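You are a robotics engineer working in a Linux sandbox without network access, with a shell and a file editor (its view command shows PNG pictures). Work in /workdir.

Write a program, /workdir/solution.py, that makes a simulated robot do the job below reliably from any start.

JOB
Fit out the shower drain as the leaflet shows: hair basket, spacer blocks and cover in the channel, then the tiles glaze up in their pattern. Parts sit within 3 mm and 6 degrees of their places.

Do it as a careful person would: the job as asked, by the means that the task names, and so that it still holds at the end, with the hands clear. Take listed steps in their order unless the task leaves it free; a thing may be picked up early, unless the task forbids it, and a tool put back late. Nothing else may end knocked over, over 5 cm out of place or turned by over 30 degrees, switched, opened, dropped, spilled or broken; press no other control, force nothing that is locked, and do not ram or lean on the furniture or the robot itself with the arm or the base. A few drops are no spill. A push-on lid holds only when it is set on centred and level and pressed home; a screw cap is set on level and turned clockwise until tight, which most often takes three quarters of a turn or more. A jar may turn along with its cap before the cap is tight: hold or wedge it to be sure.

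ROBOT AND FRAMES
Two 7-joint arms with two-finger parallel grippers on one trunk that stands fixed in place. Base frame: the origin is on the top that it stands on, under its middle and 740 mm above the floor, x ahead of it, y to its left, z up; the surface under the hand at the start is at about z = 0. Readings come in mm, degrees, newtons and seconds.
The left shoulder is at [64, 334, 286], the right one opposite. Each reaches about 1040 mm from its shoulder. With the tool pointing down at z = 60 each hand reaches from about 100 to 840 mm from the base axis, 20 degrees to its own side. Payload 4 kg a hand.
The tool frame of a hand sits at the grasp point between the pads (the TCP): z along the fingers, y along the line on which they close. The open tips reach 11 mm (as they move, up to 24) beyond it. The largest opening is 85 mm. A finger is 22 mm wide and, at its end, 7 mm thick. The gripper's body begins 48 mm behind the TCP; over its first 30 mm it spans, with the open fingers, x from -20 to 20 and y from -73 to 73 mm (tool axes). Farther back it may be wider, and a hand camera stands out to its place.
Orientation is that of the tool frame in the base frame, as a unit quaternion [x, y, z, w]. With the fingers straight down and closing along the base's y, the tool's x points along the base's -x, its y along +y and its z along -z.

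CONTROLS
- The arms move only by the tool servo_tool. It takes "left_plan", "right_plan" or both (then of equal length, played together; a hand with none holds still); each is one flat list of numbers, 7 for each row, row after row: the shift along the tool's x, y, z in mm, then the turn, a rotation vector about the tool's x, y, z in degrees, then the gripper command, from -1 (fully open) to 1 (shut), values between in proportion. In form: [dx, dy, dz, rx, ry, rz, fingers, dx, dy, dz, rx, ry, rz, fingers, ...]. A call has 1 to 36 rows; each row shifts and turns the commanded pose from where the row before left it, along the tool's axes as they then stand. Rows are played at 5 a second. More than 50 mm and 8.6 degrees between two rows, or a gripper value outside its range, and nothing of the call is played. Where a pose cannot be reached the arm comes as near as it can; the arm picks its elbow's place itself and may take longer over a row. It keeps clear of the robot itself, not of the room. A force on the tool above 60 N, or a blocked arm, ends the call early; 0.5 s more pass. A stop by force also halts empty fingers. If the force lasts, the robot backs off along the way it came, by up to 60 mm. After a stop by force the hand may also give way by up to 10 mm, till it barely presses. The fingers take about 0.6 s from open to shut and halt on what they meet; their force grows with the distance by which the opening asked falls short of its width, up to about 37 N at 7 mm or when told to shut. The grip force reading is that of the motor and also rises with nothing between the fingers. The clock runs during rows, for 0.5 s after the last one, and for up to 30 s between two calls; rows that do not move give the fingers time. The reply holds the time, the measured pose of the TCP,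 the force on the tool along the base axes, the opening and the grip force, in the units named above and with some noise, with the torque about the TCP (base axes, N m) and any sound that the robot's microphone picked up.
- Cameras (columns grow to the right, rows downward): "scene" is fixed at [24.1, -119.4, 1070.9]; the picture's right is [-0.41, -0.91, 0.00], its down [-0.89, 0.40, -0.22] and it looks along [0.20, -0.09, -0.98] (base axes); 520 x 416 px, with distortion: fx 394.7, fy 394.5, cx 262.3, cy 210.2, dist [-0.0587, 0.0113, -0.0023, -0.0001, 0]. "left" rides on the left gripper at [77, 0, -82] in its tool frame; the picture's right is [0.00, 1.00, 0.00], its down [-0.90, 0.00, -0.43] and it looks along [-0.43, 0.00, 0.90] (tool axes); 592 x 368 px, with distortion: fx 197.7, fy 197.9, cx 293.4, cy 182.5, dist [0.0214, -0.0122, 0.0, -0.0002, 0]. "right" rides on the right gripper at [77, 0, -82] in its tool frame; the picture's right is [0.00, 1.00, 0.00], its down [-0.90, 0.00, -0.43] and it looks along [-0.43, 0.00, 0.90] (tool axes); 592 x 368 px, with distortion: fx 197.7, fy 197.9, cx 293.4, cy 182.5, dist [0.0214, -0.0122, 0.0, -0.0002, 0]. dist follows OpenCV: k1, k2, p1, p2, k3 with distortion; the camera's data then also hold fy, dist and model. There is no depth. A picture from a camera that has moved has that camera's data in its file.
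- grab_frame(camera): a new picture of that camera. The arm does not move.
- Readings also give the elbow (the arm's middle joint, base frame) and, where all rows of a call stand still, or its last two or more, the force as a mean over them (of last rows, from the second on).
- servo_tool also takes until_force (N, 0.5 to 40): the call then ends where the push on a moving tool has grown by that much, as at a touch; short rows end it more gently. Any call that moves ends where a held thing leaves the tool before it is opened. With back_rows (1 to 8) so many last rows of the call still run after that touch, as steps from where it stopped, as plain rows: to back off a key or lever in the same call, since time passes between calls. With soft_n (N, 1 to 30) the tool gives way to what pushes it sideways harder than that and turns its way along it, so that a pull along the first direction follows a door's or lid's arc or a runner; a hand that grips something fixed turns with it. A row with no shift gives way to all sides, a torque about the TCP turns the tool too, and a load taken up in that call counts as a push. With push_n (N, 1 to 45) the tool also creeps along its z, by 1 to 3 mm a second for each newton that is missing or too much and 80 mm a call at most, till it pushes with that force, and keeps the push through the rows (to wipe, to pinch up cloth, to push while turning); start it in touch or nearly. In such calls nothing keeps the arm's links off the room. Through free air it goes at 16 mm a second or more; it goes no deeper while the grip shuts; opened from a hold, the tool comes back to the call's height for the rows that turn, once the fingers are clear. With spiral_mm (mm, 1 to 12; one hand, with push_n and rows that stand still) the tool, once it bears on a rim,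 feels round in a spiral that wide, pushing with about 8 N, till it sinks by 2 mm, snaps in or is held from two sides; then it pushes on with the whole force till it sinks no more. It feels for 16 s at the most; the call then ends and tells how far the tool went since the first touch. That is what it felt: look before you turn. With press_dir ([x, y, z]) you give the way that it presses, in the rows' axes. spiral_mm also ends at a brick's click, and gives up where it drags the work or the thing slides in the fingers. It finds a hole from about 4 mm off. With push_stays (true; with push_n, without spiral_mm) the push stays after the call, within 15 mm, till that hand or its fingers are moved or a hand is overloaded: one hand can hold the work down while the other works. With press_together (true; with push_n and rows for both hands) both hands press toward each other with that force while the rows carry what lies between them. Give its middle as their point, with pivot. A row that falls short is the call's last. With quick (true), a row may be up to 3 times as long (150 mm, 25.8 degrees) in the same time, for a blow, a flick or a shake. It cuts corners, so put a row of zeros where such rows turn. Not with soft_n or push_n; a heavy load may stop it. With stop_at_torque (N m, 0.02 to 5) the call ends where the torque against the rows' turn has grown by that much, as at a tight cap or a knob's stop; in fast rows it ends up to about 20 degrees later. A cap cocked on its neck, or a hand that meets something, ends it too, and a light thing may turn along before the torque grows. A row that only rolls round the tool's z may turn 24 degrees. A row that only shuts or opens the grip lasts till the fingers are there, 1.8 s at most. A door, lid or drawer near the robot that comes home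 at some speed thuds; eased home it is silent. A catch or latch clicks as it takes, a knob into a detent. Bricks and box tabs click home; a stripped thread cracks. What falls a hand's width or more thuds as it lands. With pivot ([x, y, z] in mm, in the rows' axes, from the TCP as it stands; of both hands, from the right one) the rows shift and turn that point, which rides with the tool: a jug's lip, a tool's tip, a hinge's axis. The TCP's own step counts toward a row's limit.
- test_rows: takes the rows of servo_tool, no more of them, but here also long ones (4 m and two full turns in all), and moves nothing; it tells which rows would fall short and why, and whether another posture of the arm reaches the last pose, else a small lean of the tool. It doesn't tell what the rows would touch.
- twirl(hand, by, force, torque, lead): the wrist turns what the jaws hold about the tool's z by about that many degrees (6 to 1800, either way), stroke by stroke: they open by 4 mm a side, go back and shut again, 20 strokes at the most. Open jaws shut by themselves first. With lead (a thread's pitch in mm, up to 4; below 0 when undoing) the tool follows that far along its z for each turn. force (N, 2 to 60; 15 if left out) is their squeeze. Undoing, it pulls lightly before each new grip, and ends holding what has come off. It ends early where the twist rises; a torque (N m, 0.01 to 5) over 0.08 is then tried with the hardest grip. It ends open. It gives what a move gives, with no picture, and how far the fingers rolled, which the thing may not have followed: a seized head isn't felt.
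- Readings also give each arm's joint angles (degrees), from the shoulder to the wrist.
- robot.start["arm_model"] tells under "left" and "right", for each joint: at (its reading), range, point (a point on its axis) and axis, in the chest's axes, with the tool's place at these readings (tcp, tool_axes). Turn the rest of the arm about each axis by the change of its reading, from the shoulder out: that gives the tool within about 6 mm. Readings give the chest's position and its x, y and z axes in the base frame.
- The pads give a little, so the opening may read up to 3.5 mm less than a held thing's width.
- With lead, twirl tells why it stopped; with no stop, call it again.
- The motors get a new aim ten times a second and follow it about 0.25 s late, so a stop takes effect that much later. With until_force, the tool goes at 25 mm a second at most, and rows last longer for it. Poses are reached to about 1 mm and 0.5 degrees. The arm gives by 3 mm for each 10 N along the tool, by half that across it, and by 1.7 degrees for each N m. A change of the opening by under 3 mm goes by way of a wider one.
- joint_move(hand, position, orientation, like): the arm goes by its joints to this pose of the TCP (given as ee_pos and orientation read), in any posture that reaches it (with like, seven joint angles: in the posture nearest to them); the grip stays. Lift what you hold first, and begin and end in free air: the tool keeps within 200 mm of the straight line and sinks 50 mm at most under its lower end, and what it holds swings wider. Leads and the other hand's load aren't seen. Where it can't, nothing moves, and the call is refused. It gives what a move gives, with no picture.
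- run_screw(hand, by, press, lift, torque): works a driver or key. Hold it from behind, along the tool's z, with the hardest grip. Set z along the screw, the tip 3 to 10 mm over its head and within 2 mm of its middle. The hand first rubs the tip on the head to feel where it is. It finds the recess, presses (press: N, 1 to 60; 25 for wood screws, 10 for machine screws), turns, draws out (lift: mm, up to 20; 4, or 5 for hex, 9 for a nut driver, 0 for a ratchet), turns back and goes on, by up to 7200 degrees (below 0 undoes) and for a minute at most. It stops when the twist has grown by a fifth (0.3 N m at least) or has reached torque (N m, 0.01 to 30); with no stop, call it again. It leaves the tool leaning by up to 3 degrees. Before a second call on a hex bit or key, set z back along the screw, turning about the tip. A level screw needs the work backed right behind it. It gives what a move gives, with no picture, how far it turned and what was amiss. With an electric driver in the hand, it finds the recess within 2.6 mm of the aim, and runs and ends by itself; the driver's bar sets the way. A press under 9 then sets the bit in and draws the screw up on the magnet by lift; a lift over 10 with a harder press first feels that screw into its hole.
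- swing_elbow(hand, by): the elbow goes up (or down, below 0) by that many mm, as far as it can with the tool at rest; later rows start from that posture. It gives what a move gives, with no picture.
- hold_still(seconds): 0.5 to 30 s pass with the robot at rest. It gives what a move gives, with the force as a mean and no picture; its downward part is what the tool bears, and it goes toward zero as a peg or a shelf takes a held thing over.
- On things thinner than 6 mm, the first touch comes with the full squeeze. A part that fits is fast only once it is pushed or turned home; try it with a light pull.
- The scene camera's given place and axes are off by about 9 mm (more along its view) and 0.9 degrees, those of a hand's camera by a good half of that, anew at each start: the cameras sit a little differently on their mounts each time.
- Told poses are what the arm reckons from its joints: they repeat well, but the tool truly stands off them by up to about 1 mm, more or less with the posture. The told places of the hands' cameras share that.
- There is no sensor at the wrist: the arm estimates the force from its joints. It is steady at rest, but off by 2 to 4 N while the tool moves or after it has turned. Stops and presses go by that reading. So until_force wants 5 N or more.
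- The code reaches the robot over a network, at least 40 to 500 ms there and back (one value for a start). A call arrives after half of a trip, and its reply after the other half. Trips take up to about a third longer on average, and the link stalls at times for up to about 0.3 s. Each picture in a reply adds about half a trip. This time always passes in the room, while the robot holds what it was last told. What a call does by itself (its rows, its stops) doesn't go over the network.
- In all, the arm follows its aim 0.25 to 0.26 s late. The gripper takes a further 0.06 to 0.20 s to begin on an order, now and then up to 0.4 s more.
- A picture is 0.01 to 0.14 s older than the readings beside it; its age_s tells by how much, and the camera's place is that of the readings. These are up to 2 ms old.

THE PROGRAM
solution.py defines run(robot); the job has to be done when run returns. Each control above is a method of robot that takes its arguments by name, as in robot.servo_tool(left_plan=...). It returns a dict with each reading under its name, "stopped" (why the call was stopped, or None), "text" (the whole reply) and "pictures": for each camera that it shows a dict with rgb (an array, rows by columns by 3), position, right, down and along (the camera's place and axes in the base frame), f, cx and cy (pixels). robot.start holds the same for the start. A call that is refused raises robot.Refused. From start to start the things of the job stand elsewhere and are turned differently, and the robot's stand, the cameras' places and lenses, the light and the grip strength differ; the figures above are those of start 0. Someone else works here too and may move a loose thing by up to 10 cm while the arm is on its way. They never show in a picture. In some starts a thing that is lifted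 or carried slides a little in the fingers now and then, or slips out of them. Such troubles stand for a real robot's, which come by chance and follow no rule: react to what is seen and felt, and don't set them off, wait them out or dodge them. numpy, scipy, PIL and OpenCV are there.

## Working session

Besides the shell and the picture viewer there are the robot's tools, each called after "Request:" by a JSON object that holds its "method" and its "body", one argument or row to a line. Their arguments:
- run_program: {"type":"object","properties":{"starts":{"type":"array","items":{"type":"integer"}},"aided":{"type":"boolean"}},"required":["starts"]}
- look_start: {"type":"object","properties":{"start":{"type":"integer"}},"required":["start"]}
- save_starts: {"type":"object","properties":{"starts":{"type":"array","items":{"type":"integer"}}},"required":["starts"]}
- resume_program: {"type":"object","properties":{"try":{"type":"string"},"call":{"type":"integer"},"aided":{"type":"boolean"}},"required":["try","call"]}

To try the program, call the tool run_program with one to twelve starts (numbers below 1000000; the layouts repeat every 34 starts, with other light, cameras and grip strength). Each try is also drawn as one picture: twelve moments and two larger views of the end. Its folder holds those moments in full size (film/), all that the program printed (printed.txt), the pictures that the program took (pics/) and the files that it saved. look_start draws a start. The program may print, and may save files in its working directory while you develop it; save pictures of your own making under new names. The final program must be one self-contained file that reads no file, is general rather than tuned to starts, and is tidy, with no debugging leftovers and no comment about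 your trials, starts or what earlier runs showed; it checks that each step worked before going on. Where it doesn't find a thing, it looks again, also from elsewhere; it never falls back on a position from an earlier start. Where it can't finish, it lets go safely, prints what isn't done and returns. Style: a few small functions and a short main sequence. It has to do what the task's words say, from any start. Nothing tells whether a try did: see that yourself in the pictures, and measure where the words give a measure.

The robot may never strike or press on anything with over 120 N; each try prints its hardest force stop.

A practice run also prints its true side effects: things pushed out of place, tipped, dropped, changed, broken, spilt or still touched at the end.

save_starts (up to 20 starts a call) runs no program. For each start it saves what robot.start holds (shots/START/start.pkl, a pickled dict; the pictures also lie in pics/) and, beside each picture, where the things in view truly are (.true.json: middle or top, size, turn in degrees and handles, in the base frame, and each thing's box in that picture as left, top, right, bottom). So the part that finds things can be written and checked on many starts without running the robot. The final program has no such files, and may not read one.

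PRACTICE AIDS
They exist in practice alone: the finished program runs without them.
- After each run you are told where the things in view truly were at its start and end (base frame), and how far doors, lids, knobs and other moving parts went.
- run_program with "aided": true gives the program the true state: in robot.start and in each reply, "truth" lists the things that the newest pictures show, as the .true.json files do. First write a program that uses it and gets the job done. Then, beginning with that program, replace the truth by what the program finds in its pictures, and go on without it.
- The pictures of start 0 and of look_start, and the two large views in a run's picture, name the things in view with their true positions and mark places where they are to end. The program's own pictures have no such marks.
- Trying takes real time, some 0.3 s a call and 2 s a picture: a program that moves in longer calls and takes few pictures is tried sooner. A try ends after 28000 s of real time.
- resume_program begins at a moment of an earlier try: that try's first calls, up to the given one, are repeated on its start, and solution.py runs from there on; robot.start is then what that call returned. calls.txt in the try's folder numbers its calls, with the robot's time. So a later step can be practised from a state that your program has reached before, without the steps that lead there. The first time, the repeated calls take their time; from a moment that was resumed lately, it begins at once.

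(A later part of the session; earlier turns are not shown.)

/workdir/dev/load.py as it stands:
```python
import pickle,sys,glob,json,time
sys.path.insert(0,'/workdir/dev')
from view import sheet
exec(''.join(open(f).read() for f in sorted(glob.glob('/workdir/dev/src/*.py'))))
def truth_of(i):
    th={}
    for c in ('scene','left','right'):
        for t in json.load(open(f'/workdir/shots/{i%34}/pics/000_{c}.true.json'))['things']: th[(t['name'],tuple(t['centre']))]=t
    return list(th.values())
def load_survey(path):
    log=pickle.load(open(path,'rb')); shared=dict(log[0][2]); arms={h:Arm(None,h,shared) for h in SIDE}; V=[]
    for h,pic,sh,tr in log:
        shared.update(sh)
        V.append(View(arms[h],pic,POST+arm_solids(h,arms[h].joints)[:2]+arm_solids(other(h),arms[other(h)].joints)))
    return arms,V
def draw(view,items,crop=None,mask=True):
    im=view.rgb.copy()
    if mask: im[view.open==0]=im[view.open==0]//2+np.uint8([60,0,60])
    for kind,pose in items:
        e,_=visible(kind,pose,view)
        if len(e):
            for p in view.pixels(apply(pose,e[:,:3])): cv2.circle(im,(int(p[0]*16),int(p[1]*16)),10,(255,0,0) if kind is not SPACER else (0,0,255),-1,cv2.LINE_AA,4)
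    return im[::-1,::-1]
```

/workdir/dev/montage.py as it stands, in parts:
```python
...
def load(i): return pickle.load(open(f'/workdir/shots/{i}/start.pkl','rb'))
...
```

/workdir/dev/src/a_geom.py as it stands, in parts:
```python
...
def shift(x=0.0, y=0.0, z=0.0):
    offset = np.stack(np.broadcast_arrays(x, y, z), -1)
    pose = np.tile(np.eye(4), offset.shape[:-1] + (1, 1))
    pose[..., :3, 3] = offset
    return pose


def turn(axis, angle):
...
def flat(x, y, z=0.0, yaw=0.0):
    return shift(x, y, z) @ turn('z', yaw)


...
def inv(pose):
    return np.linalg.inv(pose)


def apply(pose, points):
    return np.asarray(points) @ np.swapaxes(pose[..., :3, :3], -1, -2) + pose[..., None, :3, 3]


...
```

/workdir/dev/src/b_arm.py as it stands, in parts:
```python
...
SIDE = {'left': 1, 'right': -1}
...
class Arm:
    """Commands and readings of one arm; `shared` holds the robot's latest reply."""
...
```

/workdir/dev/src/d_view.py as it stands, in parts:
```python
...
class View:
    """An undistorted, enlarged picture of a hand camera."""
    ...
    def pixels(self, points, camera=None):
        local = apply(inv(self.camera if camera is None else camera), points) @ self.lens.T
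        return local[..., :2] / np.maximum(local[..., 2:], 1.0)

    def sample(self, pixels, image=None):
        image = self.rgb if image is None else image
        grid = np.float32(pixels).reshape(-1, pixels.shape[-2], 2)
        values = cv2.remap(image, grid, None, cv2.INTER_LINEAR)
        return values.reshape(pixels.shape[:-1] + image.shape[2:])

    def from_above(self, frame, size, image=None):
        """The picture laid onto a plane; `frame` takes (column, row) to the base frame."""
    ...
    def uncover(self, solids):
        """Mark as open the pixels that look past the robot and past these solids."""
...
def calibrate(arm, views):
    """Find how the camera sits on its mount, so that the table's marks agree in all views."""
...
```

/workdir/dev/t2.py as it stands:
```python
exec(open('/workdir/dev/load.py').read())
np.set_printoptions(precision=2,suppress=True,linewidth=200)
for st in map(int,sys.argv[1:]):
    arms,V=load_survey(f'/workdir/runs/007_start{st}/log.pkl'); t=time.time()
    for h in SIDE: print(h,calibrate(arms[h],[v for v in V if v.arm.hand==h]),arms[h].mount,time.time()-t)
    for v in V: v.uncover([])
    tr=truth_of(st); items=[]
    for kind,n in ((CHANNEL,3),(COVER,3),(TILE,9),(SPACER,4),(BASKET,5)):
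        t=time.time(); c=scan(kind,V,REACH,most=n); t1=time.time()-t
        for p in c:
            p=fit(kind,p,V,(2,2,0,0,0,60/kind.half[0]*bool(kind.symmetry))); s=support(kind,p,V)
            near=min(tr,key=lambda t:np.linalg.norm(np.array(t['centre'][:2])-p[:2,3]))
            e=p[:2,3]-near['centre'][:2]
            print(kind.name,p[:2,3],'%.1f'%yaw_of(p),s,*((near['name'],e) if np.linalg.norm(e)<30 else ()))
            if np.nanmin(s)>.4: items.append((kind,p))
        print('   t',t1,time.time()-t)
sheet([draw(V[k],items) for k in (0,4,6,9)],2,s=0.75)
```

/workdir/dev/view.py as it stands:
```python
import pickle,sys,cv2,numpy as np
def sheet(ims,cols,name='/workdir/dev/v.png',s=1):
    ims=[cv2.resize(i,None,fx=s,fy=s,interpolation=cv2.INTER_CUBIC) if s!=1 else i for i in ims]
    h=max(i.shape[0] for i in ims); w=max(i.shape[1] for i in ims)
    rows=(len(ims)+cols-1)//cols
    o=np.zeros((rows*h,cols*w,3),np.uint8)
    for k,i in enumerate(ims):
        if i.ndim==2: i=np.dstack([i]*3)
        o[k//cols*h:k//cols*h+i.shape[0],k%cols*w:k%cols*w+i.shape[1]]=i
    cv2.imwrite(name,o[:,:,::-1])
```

```bash
cd /workdir; ls start0 start0/pics shots/3 shots/3/pics; cat dev/build.sh 2>/dev/null; python3 - <<'E'
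import json
for c in ('scene','left','right'):
    d=json.load(open(f'/workdir/shots/3/pics/000_{c}.true.json'))
    print(c, json.dumps(d)[:2500])
E
```

```text
shots/3:
pics
start.pkl

shots/3/pics:
000_left.json
000_left.png
000_left.true.json
000_right.json
000_right.png
000_right.true.json
000_scene.json
000_scene.png
000_scene.true.json

start0:
pics

start0/pics:
000_left.json
000_left.png
000_right.json
000_right.png
000_scene.json
000_scene.png
scene {"time_s": 0.0, "things": [{"name": "hair basket", "centre": [325.0, 124.0, 23.0], "size": [41.0, 41.0, 46.0], "yaw": 60.0, "tilt": 0, "foot_top_z": [0.0, 47.0], "box": [226, 167, 242, 185]}, {"name": "spacer block", "centre": [107.0, -35.0, 7.0], "size": [22.0, 58.0, 14.0], "yaw": -180.0, "tilt": 0, "foot_top_z": [0.0, 14.0], "box": [261, 262, 285, 277]}, {"name": "spacer block", "centre": [341.0, 43.0, 7.0], "size": [22.0, 58.0, 14.0], "yaw": 91.0, "tilt": 0, "foot_top_z": [0.0, 14.0], "box": [259, 167, 272, 190]}, {"name": "drain cover", "centre": [338.0, -194.0, 4.0], "size": [298.0, 53.0, 8.0], "yaw": -91.0, "tilt": 0, "foot_top_z": [0.0, 9.0], "box": [294, 177, 408, 223]}, {"name": "blue mosaic tile", "centre": [254.0, 162.0, 6.0], "size": [45.0, 45.0, 11.0], "yaw": -77.0, "tilt": 0, "foot_top_z": [0.0, 11.0], "box": [205, 190, 223, 208]}, {"name": "white mosaic tile", "centre": [98.0, 100.0, 6.0], "size": [45.0, 45.0, 11.0], "yaw": 78.0, "tilt": 0, "foot_top_z": [0.0, 11.0], "box": [208, 249, 233, 272]}, {"name": "green mosaic tile", "centre": [479.0, 169.0, 6.0], "size": [45.0, 45.0, 11.0], "yaw": 178.0, "tilt": 0, "foot_top_z": [0.0, 11.0], "box": [224, 114, 243, 133]}, {"name": "green mosaic tile", "centre": [64.0, -174.0, 6.0], "size": [45.0, 45.0, 11.0], "yaw": 12.0, "tilt": 0, "foot_top_z": [0.0, 11.0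], "box": [314, 290, 333, 309]}, {"name": "white mosaic tile", "centre": [157.0, 216.0, 6.0], "size": [45.0, 45.0, 11.0], "yaw": 121.0, "tilt": 0, "foot_top_z": [0.0, 11.0], "box": [173, 218, 195, 239]}, {"name": "blue mosaic tile", "centre": [266.0, 32.0, 6.0], "size": [45.0, 45.0, 11.0], "yaw": -13.0, "tilt": 0, "foot_top_z": [0.0, 11.0], "box": [251, 194, 273, 217]}, {"name": "drain leaflet", "centre": [494.0, -93.0, 133.0], "size": [420.0, 193.0, 265.0], "yaw": -90.0, "tilt": 0, "foot_top_z": [0.0, 265.0], "box": [244, 46, 443, 188]}, {"name": "jet leaflet", "centre": [494.0, 437.0, 133.0], "size": [420.0, 193.0, 265.0], "yaw": -90.0, "tilt": 0, "foot_top_z": [0.0, 265.0], "box": [42, 20, 224, 146]}, {"name": "chrome trim ring", "centre": [325.0, 347.0, 17.0], "size": [64.0, 64.0, 34.0], "yaw": -90.0, "tilt": 0, "foot_top_z": [0.0, 34.0], "box": [143, 145, 168, 171]}, {"name": "retainer nut", "centre": [310.0, 437.0, 11.0], "size": [49.0, 49.0, 21.0], "yaw": -90.0, "tilt": 0, "foot_top_z": [0.0, 21.0], "box": [113, 147, 133, 166]}, {"name": "furred jet nozzle", "centre": [240.0, 312.0, 18.0], "size": [26.0, 26.0, 36.0], "yaw": -90.0, "tilt": 0
left {"time_s": 0.0, "things": [{"name": "hair basket", "centre": [325.0, 124.0, 23.0], "size": [41.0, 41.0, 46.0], "yaw": 60.0, "tilt": 0, "foot_top_z": [0.0, 47.0], "box": [153, 70, 182, 95]}, {"name": "spacer block", "centre": [107.0, -35.0, 7.0], "size": [22.0, 58.0, 14.0], "yaw": -180.0, "tilt": 0, "foot_top_z": [0.0, 14.0]}, {"name": "spacer block", "centre": [341.0, 43.0, 7.0], "size": [22.0, 58.0, 14.0], "yaw": 91.0, "tilt": 0, "foot_top_z": [0.0, 14.0], "box": [119, 75, 145, 108]}, {"name": "drain cover", "centre": [338.0, -194.0, 4.0], "size": [298.0, 53.0, 8.0], "yaw": -91.0, "tilt": 0, "foot_top_z": [0.0, 9.0], "box":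 [-44, 73, 96, 112]}, {"name": "blue mosaic tile", "centre": [254.0, 162.0, 6.0], "size": [45.0, 45.0, 11.0], "yaw": -77.0, "tilt": 0, "foot_top_z": [0.0, 11.0], "box": [162, 20, 199, 58]}, {"name": "white mosaic tile", "centre": [98.0, 100.0, 6.0], "size": [45.0, 45.0, 11.0], "yaw": 78.0, "tilt": 0, "foot_top_z": [0.0, 11.0]}, {"name": "green mosaic tile", "centre": [479.0, 169.0, 6.0], "size": [45.0, 45.0, 11.0], "yaw": 178.0, "tilt": 0, "foot_top_z": [0.0, 11.0], "box": [196, 148, 219, 168]}, {"name": "green mosaic tile", "centre": [64.0, -174.0, 6.0], "size": [45.0, 45.0, 11.0], "yaw": 12.0, "tilt": 0, "foot_top_z": [0.0, 11.0]}, {"name": "white mosaic tile", "centre": [157.0, 216.0, 6.0], "size": [45.0, 45.0, 11.0], "yaw": 121.0, "tilt": 0, "foot_top_z": [0.0, 11.0], "box": [179, -56, 221, -7]}, {"name": "blue mosaic tile", "centre": [266.0, 32.0, 6.0], "size": [45.0, 45.0, 11.0], "yaw": -13.0, "tilt": 0, "foot_top_z": [0.0, 11.0], "box": [96, 29, 128, 65]}, {"name": "drain leaflet", "centre": [494.0, -93.0, 133.0], "size": [420.0, 193.0, 265.0], "yaw": -90.0, "tilt": 0, "foot_top_z": [0.0, 265.0], "box": [-50, 120, 197, 273]}, {"name": "jet leaflet", "centre": [494.0, 437.0, 133.0], "size": [420.0, 193.0, 265.0], "yaw": -90.0, "tilt": 0, "foot_top_z": [0.0, 265.0], "box": [200, 122, 507, 274]}, {"name": "chrome trim ring", "centre": [325.0, 347.0, 17.0], "size": [64.0, 64.0, 34.0], "yaw": -90.0, "tilt": 0, "foot_top_z": [0.0, 34.0], "box": [268, 66, 300, 101]}, {"name": "retainer nut", "centre": [310.0, 437.0, 11.0], "size": [49.0, 49.0, 21.0], "yaw": -90.0, "tilt": 0, "foot_top_z": [0.0, 21.0], "box": [317, 61, 344, 90]}, {"name": "furred jet nozzle", "centre": [240.0, 312.0, 18.0], "size": [26.0, 26.0, 36.0], "yaw": -90.0, "tilt": 0, "foot_top_z": [0.0, 36.0], "box":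 [256, 21, 271, 39]}, {"name": "seat ring", "centre": [310.0, 5
right {"time_s": 0.0, "things": [{"name": "hair basket", "centre": [325.0, 124.0, 23.0], "size": [41.0, 41.0, 46.0], "yaw": 60.0, "tilt": 0, "foot_top_z": [0.0, 47.0], "box": [362, 93, 391, 120]}, {"name": "spacer block", "centre": [107.0, -35.0, 7.0], "size": [22.0, 58.0, 14.0], "yaw": -180.0, "tilt": 0, "foot_top_z": [0.0, 14.0]}, {"name": "spacer block", "centre": [341.0, 43.0, 7.0], "size": [22.0, 58.0, 14.0], "yaw": 91.0, "tilt": 0, "foot_top_z": [0.0, 14.0], "box": [320, 98, 335, 134]}, {"name": "drain cover", "centre": [338.0, -194.0, 4.0], "size": [298.0, 53.0, 8.0], "yaw": -91.0, "tilt": 0, "foot_top_z": [0.0, 9.0], "box": [104, 98, 279, 131]}, {"name": "blue mosaic tile", "centre": [254.0, 162.0, 6.0], "size": [45.0, 45.0, 11.0], "yaw": -77.0, "tilt": 0, "foot_top_z": [0.0, 11.0], "box": [389, 37, 422, 77]}, {"name": "white mosaic tile", "centre": [98.0, 100.0, 6.0], "size": [45.0, 45.0, 11.0], "yaw": 78.0, "tilt": 0, "foot_top_z": [0.0, 11.0]}, {"name": "green mosaic tile", "centre": [479.0, 169.0, 6.0], "size": [45.0, 45.0, 11.0], "yaw": 178.0, "tilt": 0, "foot_top_z": [0.0, 11.0], "box": [372, 174, 397, 196]}, {"name": "green mosaic tile", "centre": [64.0, -174.0, 6.0], "size": [45.0, 45.0, 11.0], "yaw": 12.0, "tilt": 0, "foot_top_z": [0.0, 11.0]}, {"name": "white mosaic tile", "centre": [157.0, 216.0, 6.0], "size": [45.0, 45.0, 11.0], "yaw": 121.0, "tilt": 0, "foot_top_z": [0.0, 11.0], "box": [437, -54, 483, 6]}, {"name": "blue mosaic tile", "centre": [266.0, 32.0, 6.0], "size": [45.0, 45.0, 11.0], "yaw": -13.0, "tilt": 0, "foot_top_z": [0.0, 11.0], "box": [307, 48, 342, 87]}, {"name": "drain leaflet", "centre": [494.0, -93.0, 133.0], "size": [420.0, 193.0, 265.0], "yaw": -90.0, "tilt": 0, "foot_top_z":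 [0.0, 265.0], "box": [28, 146, 420, 353]}, {"name": "jet leaflet", "centre": [494.0, 437.0, 133.0], "size": [420.0, 193.0, 265.0], "yaw": -90.0, "tilt": 0, "foot_top_z": [0.0, 265.0], "box": [398, 145, 637, 354]}, {"name": "chrome trim ring", "centre": [325.0, 347.0, 17.0], "size": [64.0, 64.0, 34.0], "yaw": -90.0, "tilt": 0, "foot_top_z": [0.0, 34.0], "box": [480, 85, 537, 125]}, {"name": "retainer nut", "centre": [310.0, 437.0, 11.0], "size": [49.0, 49.0, 21.0], "yaw": -90.0, "tilt": 0, "foot_top_z": [0.0, 21.0], "box": [537, 81, 581, 113]}, {"name": "furred jet nozzle", "centre": [240.0, 312.0, 18.0], "size": [26.0, 26.0, 36.0], "yaw": -90.0, "tilt": 0, "foot_top_z": [0.0, 36.0], "box": [493, 38, 528, 58]}, {"name": "seat ring", "centre": [310.0,
```

View /workdir/start0/pics/000_scene.png

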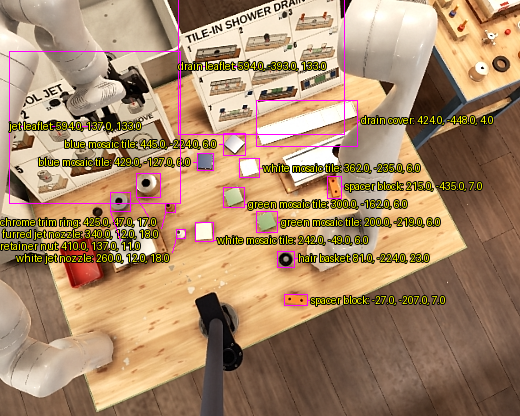

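```bash
cd /workdir; time python3 dev/t2.py 10 31 14
```

```text
left 595 [-1.84  0.41 -3.86 -0.23  0.05 -0.31] 0.9608032703399658
right 639 [ -3.33  -0.96 -13.94  -0.23   0.04  -0.45] 2.4501914978027344
channel [ 195.31 -383.58] 90.0 [0.47 0.67 0.78 0.68 0.99]
channel [ 195.25 -424.34] 90.1 [0.06 0.59 0.25 0.61 0.11]
channel [198.16 134.57] 91.4 [0.54 0.08 0.03 0.32 0.07]
   t 3.200793504714966 4.08958101272583
cover [ 322.26 -450.75] 75.0 [0.87 0.81 0.56 0.74 0.22] drain cover [1.26 1.25]
cover [ 335.06 -402.95] 75.0 [0.   0.68 0.31 0.64 0.39]
cover [ 264.23 -464.36] 75.0 [0.   0.2  0.53 0.89 0.01]
   t 2.978513240814209 4.055036544799805
tile [ 187.53 -141.58] 63.7 [0.91 0.96 0.93 0.87  nan] white mosaic tile [-1.47  0.42]
tile [  20.93 -122.68] 5.0 [0.68 0.79 0.93 0.91  nan] white mosaic tile [-1.07  0.32]
tile [335.97  -6.12] 53.1 [0.82 0.9  0.84 0.86  nan] blue mosaic tile [-1.03 -0.12]
tile [437.29 -27.21] 13.8 [0.53 0.82 0.88 0.52  nan] blue mosaic tile [0.29 0.79]
tile [  96.87 -160.51] 34.9 [0.77 0.69 0.74 0.77  nan] green mosaic tile [-1.13 -0.51]
tile [ 339.8  -235.57] 32.3 [0.83 0.82 0.72 0.69  nan] green mosaic tile [-1.2  -0.57]
tile [ 351.3 -328.3] 75.8 [0.88 0.85 0.12 0.41  nan]
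tile [ 287.71 -563.18] 75.4 [0.27 0.94 0.29 0.33  nan]
tile [ 299.08 -519.79] 73.7 [0.34 0.96 0.31 0.28  nan]
   t 0.6642072200775146 1.60593843460083
spacer block [  56.37 -428.1 ] 171.6 [0.93 0.81 0.75 0.91 0.98] spacer block [-0.63 -0.1 ]
spacer block [154.69 -12.12] 107.3 [0.67 0.9  0.84 0.91 0.9 ] spacer block [-1.31 -0.12]
spacer block [201.45 172.55] -179.6 [0.   0.66 0.89 0.27 0.08]
spacer block [154.78 426.26] 1.6 [0.   0.94 0.93 0.07 0.07]
   t 1.062363624572754 1.3944048881530762
hair basket [238.61   0.48] 0.0 [0.87 0.8  0.75 0.84 0.84] hair basket [-1.39 -0.52]
hair basket [328.91 138.72] 0.0 [0.16 0.44 0.45 0.74 0.17] chrome trim ring [ 3.91 -8.28]
hair basket [ 190.68 -396.05] 0.0 [0.28 0.24 0.27 0.23 0.23]
hair basket [305.33 224.5 ] 0.0 [0.4  0.17 0.18 0.2  0.18]
hair basket [645.24 369.13] 0.0 [0.67 0.42 0.21 0.12 0.22]
   t 0.23665785789489746 0.5256233215332031
left 492 [-2.2   4.13 -4.23 -0.27  0.1  -0.58] 0.7596585750579834
right 1029 [ 2.81  2.9  -3.07 -0.4   0.16 -0.35] 2.278097629547119
channel [ 294.78 -382.86] 90.0 [0.69 0.7  0.85 0.76 1.  ]
channel [ 294.72 -366.11] 89.9 [0.26 0.66 0.31 0.75 0.05]
channel [ 294.71 -422.06] 90.0 [0.06 0.64 0.17 0.7  0.07]
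   t 2.9940218925476074 4.026940822601318
cover [ 442.87 -363.68] 94.5 [0.89 0.93 0.78 0.85 0.18] drain cover [-0.13  1.32]
cover [ 450.4  -459.21] 94.5 [0.18 0.66 0.66 0.59 0.35]
cover [ 436.5  -283.32] 94.4 [0.61 0.66 0.   0.7  0.  ]
   t 2.6433088779449463 3.570751905441284
tile [359.85 -41.74] 16.8 [0.92 0.92 0.88 0.77  nan] white mosaic tile [-0.15  0.26]
tile [243.01 -36.68] 5.7 [0.91 0.75 0.94 0.84  nan] white mosaic tile [0.01 0.32]
tile [287.64  42.67] 74.2 [0.85 0.84 0.88 0.86  nan] blue mosaic tile [-0.36 -0.33]
tile [ 430.96 -112.12] 2.0 [0.74 0.82 0.82 0.84  nan] green mosaic tile [-0.04 -0.12]
tile [581.18 -47.88] -1.0 [0.7  0.85 0.78 0.38  nan] blue mosaic tile [-0.82  0.12]
tile [ 238.24 -140.66] 55.1 [0.85 0.77 0.75 0.7   nan] green mosaic tile [ 0.24 -0.66]
tile [ 429.3  -238.14] 5.2 [0.57 0.87 0.89 0.23  nan]
tile [ 448.25 -480.73] 5.1 [0.7  0.15 0.92 0.39  nan]
tile [ 444.21 -435.67] 4.5 [0.63 0.45 0.93 0.19  nan]
   t 0.5046958923339844 1.3195266723632812
spacer block [ 324.72 -111.8 ] 35.4 [0.69 0.84 0.71 0.8  1.  ] spacer block [-0.28  0.2 ]
spacer block [154.54  34.69] 130.5 [0.57 0.69 0.71 0.91 1.  ] spacer block [-0.46 -0.31]
spacer block [ 682.85 -574.93] 90.2 [0.   0.14 1.   1.   0.04]
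spacer block [260.37 426.01] 3.2 [0.   0.83 0.81 0.11 0.06]
   t 0.869828462600708 1.126875638961792
hair basket [ 92.85 -46.91] 0.0 [0.84 0.69 0.91 0.9  0.7 ] hair basket [-2.15  0.09]
hair basket [423.85 137.04] 0.0 [0.36 0.48 0.62 0.56 0.24] chrome trim ring [-1.15 -9.96]
hair basket [399.32 232.08] 0.0 [0.56 0.23 0.34 0.2  0.29] retainer nut [-10.68  -4.92]
hair basket [ 297.35 -397.49] 0.0 [0.36 0.23 0.26 0.27 0.23]
hair basket [542.46 312.76] 0.0 [0.33 0.29 0.15 0.26 0.2 ]
   t 0.21021056175231934 0.4577512741088867
left 339 [ 0.68  3.29 -3.64 -0.12  0.08 -0.35] 0.7097394466400146
right 540 [ 3.23  6.74 -6.52  0.04  0.37  0.15] 2.6807310581207275
channel [ 195.28 -232.84] 90.0 [0.73 0.7  0.79 0.74 0.96]
channel [ 195.1  -221.88] 90.0 [0.31 0.66 0.19 0.69 0.06]
channel [ 195.27 -276.28] 90.1 [0.04 0.62 0.25 0.61 0.08]
   t 3.1414296627044678 4.126573085784912
cover [ 290.23 -259.9 ] 90.1 [0.86 0.7  0.77 0.72 0.27] drain cover [0.23 0.1 ]
cover [ 290.31 -309.7 ] 90.1 [0.21 0.59 0.56 0.62 0.45]
cover [ 348.59 -705.04] -0.2 [0.01 0.78 0.83 0.24 0.  ]
   t 2.8813650608062744 3.6920158863067627
tile [225.57 199.8 ] 81.7 [0.95 0.95 0.76 0.9   nan] white mosaic tile [-0.43 -0.2 ]
tile [ 29.11 127.14] 58.0 [0.97 0.9  0.92 0.69  nan] white mosaic tile [ 0.11 -0.86]
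tile [260.04  99.04] 53.4 [0.95 0.79 0.92 0.9   nan] blue mosaic tile [0.04 0.04]
tile [354.24 123.38] 51.6 [0.91 0.74 0.88 0.88  nan] blue mosaic tile [-0.76 -0.62]
tile [339.32  -9.79] 22.9 [0.68 0.85 0.75 0.67  nan] green mosaic tile [0.32 0.21]
tile [164.68  43.98] 38.7 [0.66 0.52 0.75 0.79  nan] green mosaic tile [-0.32 -0.02]
tile [ 286.39 -132.65] 0.6 [0.   0.81 0.86 0.1   nan]
tile [ 422.33 -776.48] 0.8 [0.   0.5  0.63 0.4   nan]
tile [ 286.61 -383.26] -0.1 [0.09 0.12 0.89 0.67  nan]
   t 0.512052059173584 1.112645149230957
spacer block [ 353.95 -102.73] 88.2 [0.67 0.8  0.71 0.83 1.  ] spacer block [-0.05  0.27]
spacer block [243.5  19.4] 109.2 [0.62 0.81 0.83 0.86 1.  ] spacer block [ 0.5 -0.6]
spacer block [206.21 321.37] 178.6 [0.   0.79 0.41 0.53 0.16]
spacer block [158.58 321.66] 179.5 [0.64 0.88 0.   0.61 0.06]
   t 0.9406964778900146 1.2760887145996094
hair basket [  -3.75 -161.21] 0.0 [0.74 0.69 0.75 0.87 0.59] hair basket [-0.75 -0.21]
hair basket [ 269.06 -757.18] 0.0 [0.52 0.63 0.76 0.38 0.11]
hair basket [ 192.61 -245.43] 0.0 [0.24 0.21 0.4  0.34 0.21]
hair basket [306.68 373.02] 0.0 [0.44 0.17 0.39 0.14 0.41] retainer nut [ -3.32 -13.98]
hair basket [442.39 272.96] 0.0 [0.47 0.64 0.27 0.21 0.14]
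   t 0.21206283569335938 0.4327201843261719
real	0m41.250s
user	0m41.427s
sys	0m4.026s
```

```bash
cd /workdir; cat > dev/t3.py <<'E'
exec(open('/workdir/dev/load.py').read())
for st in range(34):
    tr=truth_of(st)
    s=f'{st:2d} '
    for n,k in (('drain leaflet','L'),('jet leaflet','J'),('drain cover','C')):
        for t in tr:
            if t['name']==n: s+=f"{k}({t['centre'][0]:.0f},{t['centre'][1]:.0f},{t['yaw']:.0f}) "
    for n,k in (('hair basket','B'),('spacer block','S'),('green mosaic tile','g'),('white mosaic tile','w'),('blue mosaic tile','b')):
        for t in tr:
            if t['name']==n: s+=f"{k}({t['centre'][0]:.0f},{t['centre'][1]:.0f})"
    print(s)
E
python3 dev/t3.py
python3 - <<'E'
exec(open('/workdir/dev/load.py').read())
arms,V=load_survey('/workdir/runs/007_start31/log.pkl')
sheet([v.rgb[::-1,::-1] for v in (V[0],V[1],V[3],V[6],V[7],V[8])],2,s=0.6)
E
```

```text
 0 L(594,-393,-90) J(594,137,-90) C(424,-448,85) B(81,-224)S(-27,-207)S(215,-435)g(300,-162)g(200,-219)w(362,-235)w(242,-49)b(429,-127)b(445,-224)
 1 L(574,-306,-92) J(594,237,-90) C(419,-399,-93) B(211,-81)S(194,-356)S(176,-213)g(407,-147)g(388,-51)w(496,-30)w(422,35)b(259,-160)b(266,49)
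 2 L(583,-329,-91) J(594,237,-90) C(418,-398,-94) B(259,-20)S(189,-402)S(9,-117)g(485,-21)g(192,-140)w(367,48)w(436,-176)b(385,-68)b(283,-142)
 3 L(494,-93,-90) J(494,437,-90) C(338,-194,-91) B(325,124)S(107,-35)S(341,43)g(479,169)g(64,-174)w(98,100)w(157,216)b(254,162)b(266,32)
 4 L(569,-427,-90) J(594,137,-90) C(408,-441,-96) B(285,-223)S(342,-150)S(40,-225)g(219,-138)g(143,-496)w(170,-331)w(381,-241)b(345,-55)b(451,-161)
 5 L(488,-101,-90) J(494,437,-90) C(309,-227,-92) B(5,136)S(28,-135)S(99,-46)g(256,244)g(-8,208)w(100,106)w(341,-22)b(264,45)b(290,142)
 6 L(535,-151,-88) J(544,337,-90) C(379,-269,-93) B(190,60)S(276,96)S(127,129)g(381,-65)g(226,-62)w(144,-35)w(262,14)b(359,38)b(379,130)
 7 L(582,-289,-90) J(594,237,-90) C(418,-355,-95) B(396,-141)S(228,25)S(132,-208)g(361,-58)g(257,-56)w(180,-333)w(305,-136)b(453,41)b(362,19)
 8 L(579,-348,-94) J(594,237,-90) C(404,-401,-92) B(59,-104)S(145,-90)S(179,-173)g(341,-86)g(395,-162)w(191,-369)w(486,-51)b(253,-101)b(287,48)
 9 L(570,-209,-94) J(594,237,-90) C(391,-402,-88) B(387,-212)S(156,-254)S(228,-187)g(268,-39)g(382,-50)w(158,-399)w(148,-102)b(366,-139)b(107,30)
10 L(494,-293,-90) J(494,237,-90) C(321,-452,75) B(240,1)S(57,-428)S(156,-12)g(341,-235)g(98,-160)w(22,-123)w(189,-142)b(437,-28)b(337,-6)
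11 L(545,-360,-89) J(594,237,-90) C(391,-361,91) B(205,-83)S(377,-152)S(174,-168)g(396,-94)g(320,-77)w(208,6)w(91,-126)b(379,47)b(554,-31)
12 L(594,-393,-90) J(594,137,-90) C(410,-535,104) B(42,-96)S(412,-85)S(288,-204)g(387,-316)g(162,-210)w(267,-86)w(428,-236)b(364,-164)b(445,-151)
13 L(588,-426,-91) J(594,137,-90) C(424,-547,90) B(88,-167)S(181,-219)S(202,-574)g(433,-296)g(205,-290)w(83,-83)w(398,-78)b(390,-171)b(313,-243)
14 L(496,-139,-90) J(494,387,-90) C(290,-260,-90) B(-3,-161)S(243,20)S(354,-103)g(339,-10)g(165,44)w(29,128)w(226,200)b(355,124)b(260,99)
15 L(531,-262,-88) J(544,287,-90) C(365,-302,-96) B(236,12)S(365,-29)S(141,-215)g(370,-104)g(105,-41)w(129,96)w(252,-100)b(309,82)b(391,67)
16 L(567,-284,-87) J(594,237,-90) C(406,-396,-88) B(255,56)S(234,-63)S(235,-399)g(172,-430)g(92,-120)w(238,-139)w(350,-166)b(387,-56)b(397,38)
17 L(594,-293,-90) J(594,237,-90) C(383,-369,-84) B(69,-71)S(391,57)S(126,-187)g(314,-131)g(143,-105)w(255,-25)w(461,-247)b(429,-84)b(509,-30)
18 L(580,-302,-88) J(594,237,-90) C(403,-386,-96) B(142,-80)S(398,-182)S(192,-441)g(369,-111)g(147,-170)w(283,-55)w(3,-103)b(302,44)b(392,39)
19 L(592,-318,-90) J(594,237,-90) C(418,-435,77) B(95,-108)S(172,-290)S(439,-73)g(407,-192)g(139,67)w(424,35)w(207,-163)b(310,40)b(330,-70)
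20 L(526,-325,-92) J(544,187,-90) C(364,-417,-94) B(221,-10)S(-23,-122)S(139,-268)g(344,-159)g(318,-28)w(104,-21)w(160,-114)b(395,-68)b(243,-138)
21 L(577,-370,-92) J(594,237,-90) C(413,-358,-87) B(121,-179)S(212,-127)S(205,-438)g(445,-95)g(333,-120)w(307,8)w(524,-77)b(105,17)b(405,-22)
22 L(575,-307,-91) C(399,-375,91) B(99,-140)S(187,-75)S(166,-316)g(409,-165)g(290,-36)w(405,48)w(422,-73)b(274,-123)b(225,48)
23 L(565,-241,-95) J(594,237,-90) C(404,-437,-92) B(31,-113)S(406,-182)S(229,-180)g(302,-56)g(216,-103)w(141,-222)w(173,-387)b(334,49)b(317,-158)
24 L(543,-230,-89) J(544,337,-90) C(357,-264,-95) B(381,142)S(220,-4)S(157,145)g(379,-67)g(93,-87)w(306,-16)w(135,41)b(303,133)b(367,58)
25 L(591,-308,-88) J(594,237,-90) C(413,-403,-85) B(25,-147)S(112,-100)S(211,-212)g(292,-36)g(162,-370)w(267,35)w(427,-191)b(314,-108)b(390,19)
26 L(597,-411,-90) J(594,137,-90) C(414,-473,102) B(390,-140)S(17,-198)S(200,-375)g(378,-55)g(306,-243)w(145,-291)w(448,-234)b(255,-169)b(466,-113)
27 L(591,-403,-89) J(594,137,-90) C(406,-494,-83) B(442,-288)S(541,-135)S(44,-183)g(330,-130)g(409,-133)w(127,-241)w(392,-208)b(247,-59)b(226,-186)
28 L(594,-393,-90) J(594,137,-90) C(441,-461,-87) B(228,-138)S(381,-155)S(365,-324)g(445,-218)g(367,-223)w(156,-272)w(294,-193)b(323,-72)b(63,-146)
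29 L(596,-344,-90) C(450,-401,-93) B(52,-88)S(290,-159)S(156,-391)g(363,-124)g(402,33)w(301,41)w(201,-162)b(129,-253)b(512,-57)
30 L(539,-202,-89) J(544,337,-90) C(367,-293,-89) B(215,105)S(242,25)S(120,-48)g(479,58)g(273,-54)w(386,70)w(287,104)b(77,-181)b(380,-50)
31 L(596,-316,-91) J(594,237,-90) C(443,-365,-85) B(95,-47)S(325,-112)S(155,35)g(431,-112)g(238,-140)w(243,-37)w(360,-42)b(288,43)b(582,-48)
32 L(579,-300,-89) J(594,237,-90) C(423,-380,-88) B(401,41)S(321,-58)S(180,-234)g(436,-131)g(206,-435)w(318,26)w(121,-53)b(398,-63)b(345,-150)
33 L(594,-293,-90) J(594,237,-90) C(400,-404,-93) B(282,39)S(66,-166)S(471,-237)g(401,-203)g(301,-129)w(130,-58)w(159,-323)b(360,4)b(441,-44)
```

View /workdir/dev/v.png

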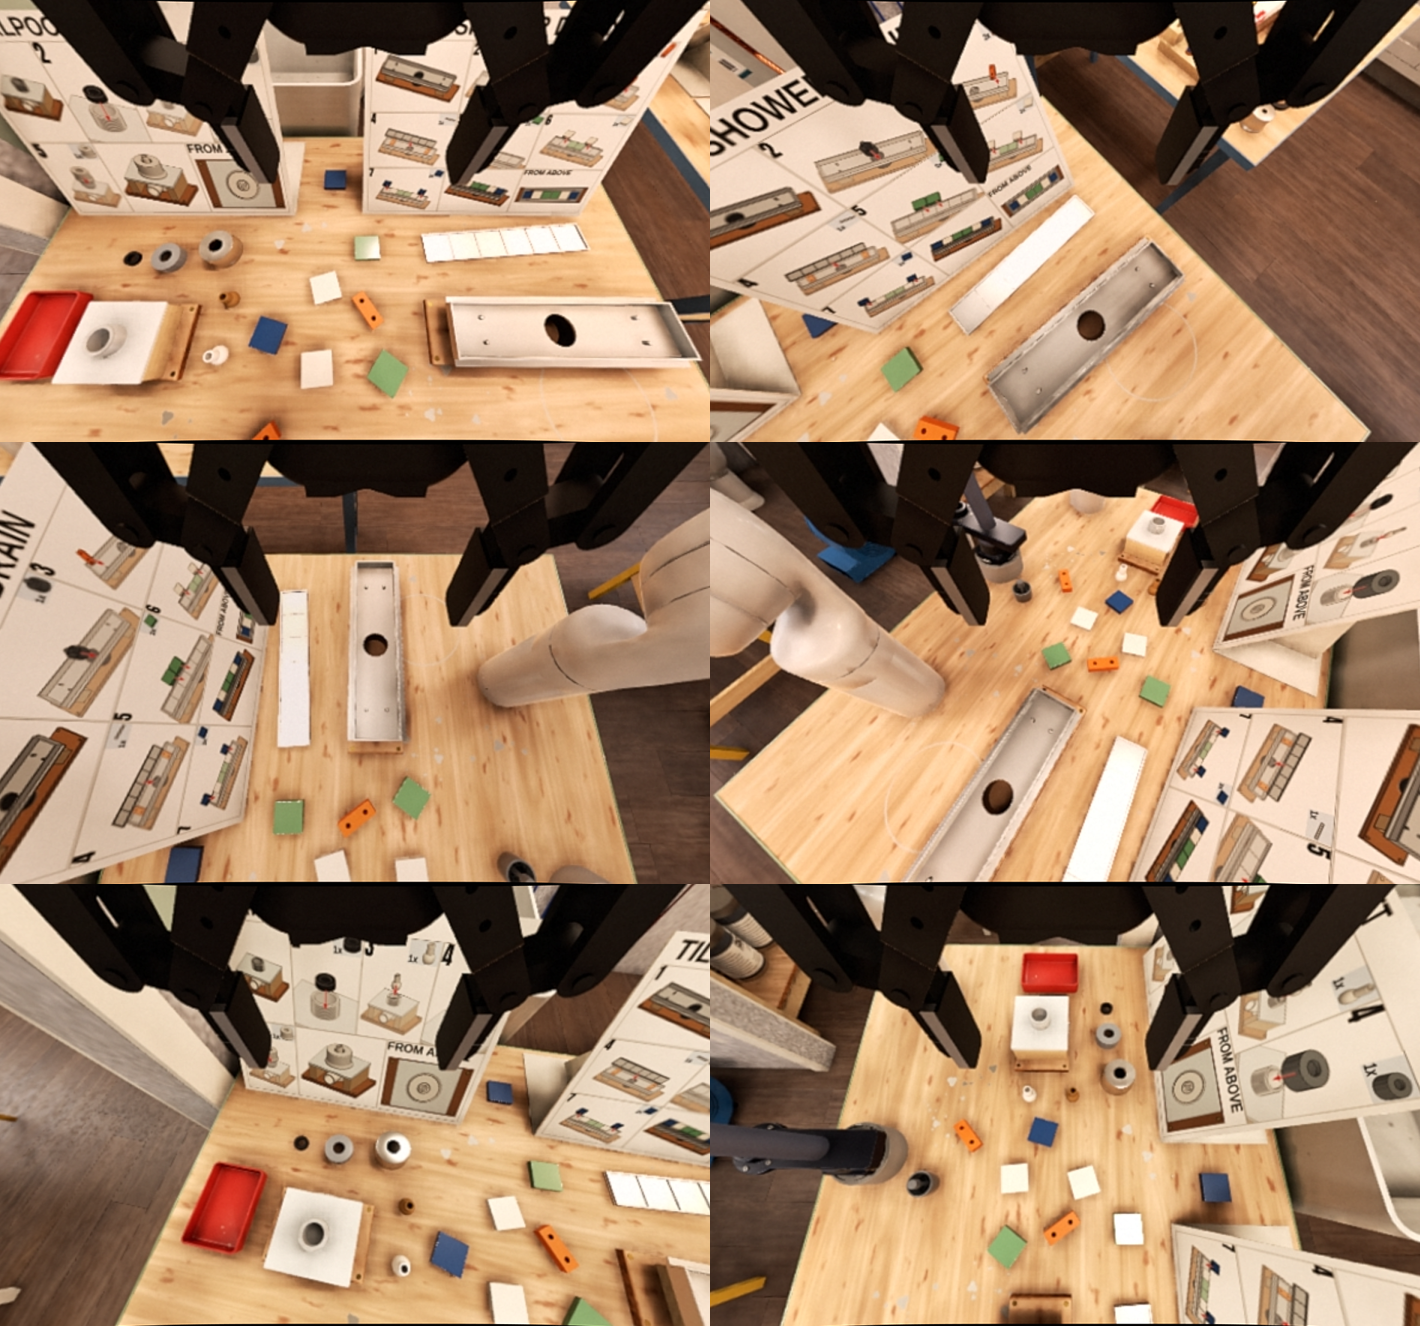

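```bash
cd /workdir; cat > dev/t4.py <<'E'
exec(open('/workdir/dev/load.py').read())
from scipy.optimize import minimize
ims=[]
for st in (31,10,14,3):
    arms,V=load_survey(f'/workdir/runs/007_start{st}/log.pkl')
    for h in SIDE: calibrate(arms[h],[v for v in V if v.arm.hand==h])
    for v in V: v.uncover([])
    pickle.dump({h:arms[h].mount for h in SIDE},open(f'/workdir/dev/mount{st}.pkl','wb'))
    for name in ('drain leaflet','jet leaflet'):
        t=[t for t in truth_of(st) if t['name']==name][0]
        def frame(d,lean,dyaw=0,m=0):
            # column -> -y ; row -> down the face
            P=flat(t['centre'][0],t['centre'][1],0,t['yaw']+90+dyaw)@shift(-d)@turn('y',lean)
            F=np.eye(4); F[:3,0]=(0,-1,0); F[:3,1]=(0,0,-1); F[:3,2]=(1,0,0); F[:3,3]=(0,210+m,300+m)
            return P@F
        def cost(p):
            F=frame(*p); L=[];M=[]
            for v in V:
                if (inv(F)@v.camera)[2,3]>-80: continue
                g=cv2.cvtColor(v.from_above(F,(420,290)),cv2.COLOR_RGB2GRAY).astype(np.float32)
                g=cv2.GaussianBlur(g,(0,0),1.5)-cv2.GaussianBlur(g,(0,0),5); m=cv2.erode(v.from_above(F,(420,290),v.open),np.ones((15,15)))
                L.append(g*m); M.append(m)
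            L=np.array(L); return -((L.sum(0)**2).sum()-(L**2).sum())/(L**2).sum()
        best=min(((cost((d,l,0)),d,l) for d in (88,92,96) for l in (24,27,30,33)))
        r=minimize(cost,[best[1],best[2],0],method='Nelder-Mead',options=dict(xatol=.05,fatol=1e-4,initial_simplex=np.array([best[1],best[2],0])+np.vstack([np.zeros(3),np.diag([2,1,.5])])))
        print(st,name,t['centre'],t['yaw'],r.x,r.fun)
        if st in(31,10):
            F=frame(*r.x,m=30); S=0;N=1e-3
            for v in V:
                c=(inv(F)@v.camera)[:3,3]
                if c[2]>-80: continue
                m=v.from_above(F,(480,360),v.open).astype(np.float32)
                cc,rr=np.meshgrid(np.arange(480),np.arange(360)); d2=(cc-c[0])**2+(rr-c[1])**2+c[2]**2
                w=m*(1e4/d2)**3
                S=S+v.from_above(F,(480,360))*w[...,None]; N=N*0+ (N if not np.isscalar(N) else 1e-9)+w
            ims.append(np.uint8(S/N[...,None]))
sheet(ims,2,s=1.4)
E
python3 dev/t4.py
```

```text
31 drain leaflet [596.0, -316.0, 133.0] -91.0 [99.58156082 29.9602327   0.50186745] -4.091904640197754
31 jet leaflet [594.0, 237.0, 133.0] -90.0 [ 1.00172464e+02  2.95636894e+01 -5.71771961e-02] -2.2464191913604736
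10 drain leaflet [494.0, -293.0, 133.0] -90.0 [99.64115661 29.89150836  0.35780685] -3.5984604358673096
10 jet leaflet [494.0, 237.0, 133.0] -90.0 [ 1.01820079e+02  2.99648828e+01 -1.85238554e-02] -2.1500353813171387
14 drain leaflet [496.0, -139.0, 133.0] -90.0 [99.53154761 29.87205633  0.41348589] -3.6845898628234863
14 jet leaflet [494.0, 387.0, 133.0] -90.0 [100.13740368  29.70924642  -0.19545803] -2.056692361831665
3 drain leaflet [494.0, -93.0, 133.0] -90.0 [1.00029630e+02 2.99267649e+01 1.39552232e-02] -3.55179500579834
3 jet leaflet [494.0, 437.0, 133.0] -90.0 [97.02281806 30.09708264 -0.8845736 ] -1.6986581087112427
```

View /workdir/dev/v.png

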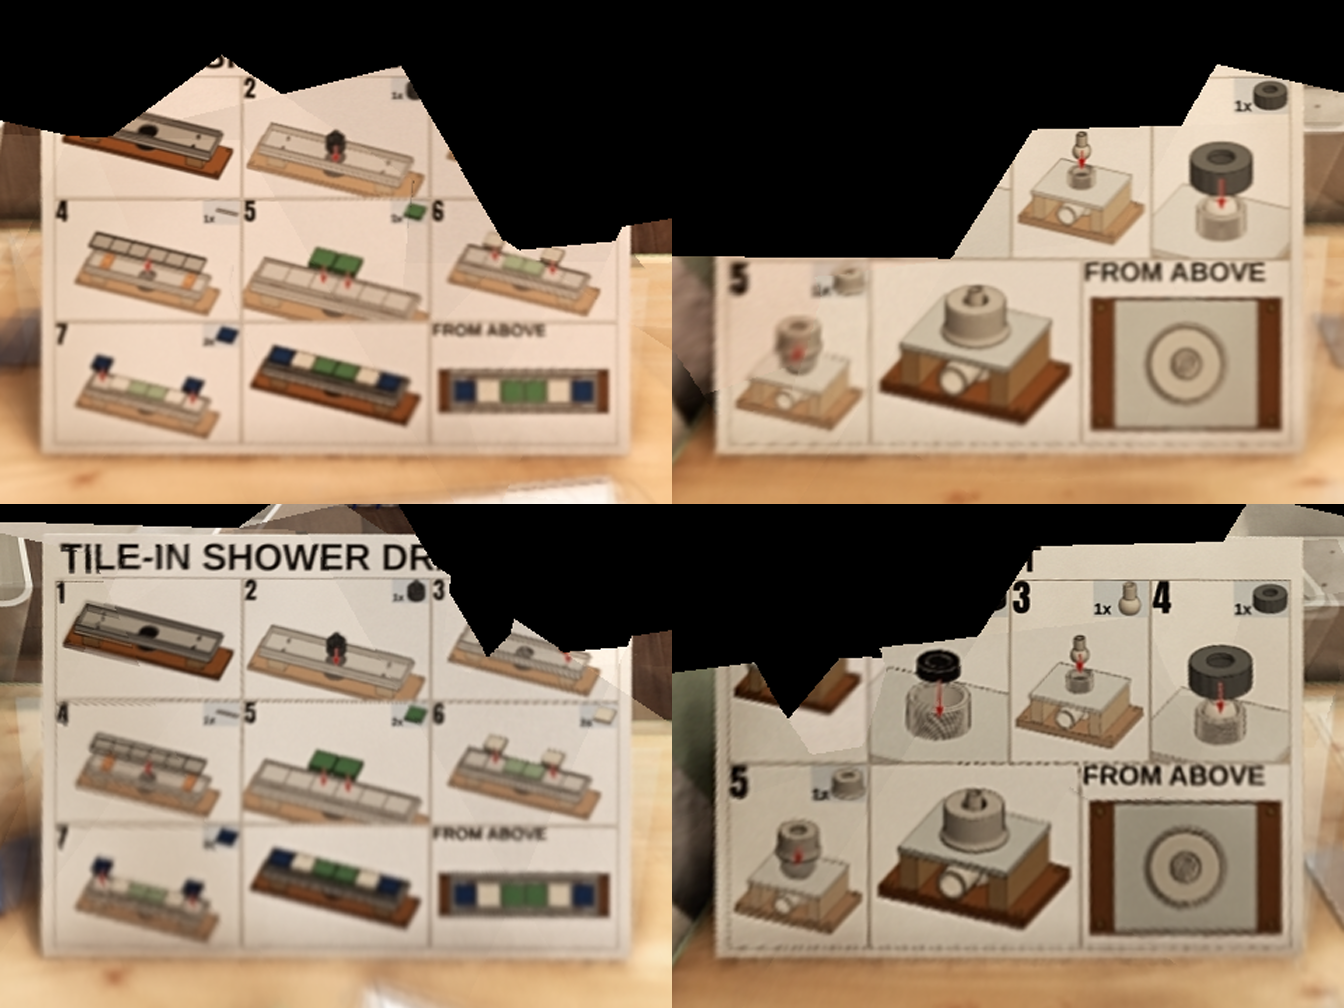

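```bash
cd /workdir; cat > dev/t5.py <<'E'
exec(open('/workdir/dev/load.py').read())
class A: pass
ims=[]
for st in range(34):
    s=pickle.load(open(f'/workdir/shots/{st}/start.pkl','rb'))
    t=[t for t in truth_of(st) if t['name']=='drain leaflet'][0]
    P=flat(t['centre'][0],t['centre'][1],0,t['yaw']+90)@shift(-100)@turn('y',30)
    F=np.eye(4); F[:3,0]=(0,-1,0); F[:3,1]=(0,0,-1); F[:3,2]=(1,0,0); F[:3,3]=(0,90,125)
    row=[]
    for c in ('scene','right'):
        arm=Arm(None,'right',s); v=View(arm,s['pictures'][c],[])
        row.append(v.from_above(P@F,(310,125)))
    ims.append(np.hstack(row))
sheet(ims,3,s=0.75)
np.set_printoptions(precision=2,suppress=True,linewidth=200)
for st in (3,10,31,14):
    arms,V=load_survey(f'/workdir/runs/007_start{st}/log.pkl')
    m=pickle.load(open(f'/workdir/dev/mount{st}.pkl','rb'))
    for h in SIDE: arms[h].mount=m[h]
    for v in V: v.uncover([])
    for t in truth_of(st):
        if 'tile' in t['name']:
            pts=apply(flat(*t['centre'][:2],11,t['yaw']),LATTICE*(14,14,0))
            out=[]
            for v in V:
                px=v.pixels(pts)
                if (v.sample(px,v.open)>0).all(): out.append(tuple(np.median(v.sample(px),0).astype(int).tolist()))
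            print(st,t['name'][:5],' '.join('%d,%d,%d'%o for o in sorted(out,key=sum)))
E
python3 dev/t5.py
```

```text
3 blue  26,48,80 36,63,102 46,68,102 49,72,106 54,78,115
3 white 224,216,199 253,239,210 255,246,226
3 green 94,121,76 121,150,96 145,127,105 133,160,106 150,169,119
3 green 99,135,83 102,137,86 121,164,102 171,206,153
3 white 219,204,176 252,241,221
3 blue  31,58,94 36,58,90 50,80,122 57,81,119 63,88,127 114,126,152
10 blue  44,67,108 46,69,109 61,81,120 107,114,133 120,131,149
10 white 245,234,221 246,238,220 246,237,226 248,240,222
10 green 127,167,113 140,164,113 134,173,119 153,196,136 179,201,161 182,210,161 186,209,166
10 green 83,114,74 107,149,97 120,162,105 124,168,112 126,167,113
10 white 232,222,209 248,240,229 253,246,227 253,246,227 255,255,245 255,255,249
10 blue  33,65,116 57,82,128 61,85,124 92,105,131 89,106,138
31 blue  47,71,110 47,75,116 49,76,120 60,79,113 68,86,121 106,117,144
31 white 254,228,206 255,233,213 255,241,221 255,248,227 255,248,227 255,251,231
31 green 131,153,98 142,166,106 152,178,115 185,192,137 227,221,187 255,255,255
31 green 130,157,99 138,168,105 148,174,112 146,181,117 159,178,122
31 white 242,230,211 255,242,222 255,243,223 255,246,224 255,252,232
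31 blue  46,61,89 54,63,85 62,71,96 63,74,99 62,75,100 66,75,98 109,103,106
14 blue  57,73,101 51,74,108 96,110,138 175,173,182 195,191,192
14 white 218,206,188 236,222,204 255,231,204 247,233,214
14 green 137,163,97 151,164,108 151,173,123 157,178,125 160,185,128
14 green 95,128,76 122,159,99 133,158,94 126,159,101
14 white 216,202,182 236,205,179 230,217,198 234,218,197 240,226,207
14 blue  31,51,82 38,61,93 61,81,114 61,83,119 82,98,129
```

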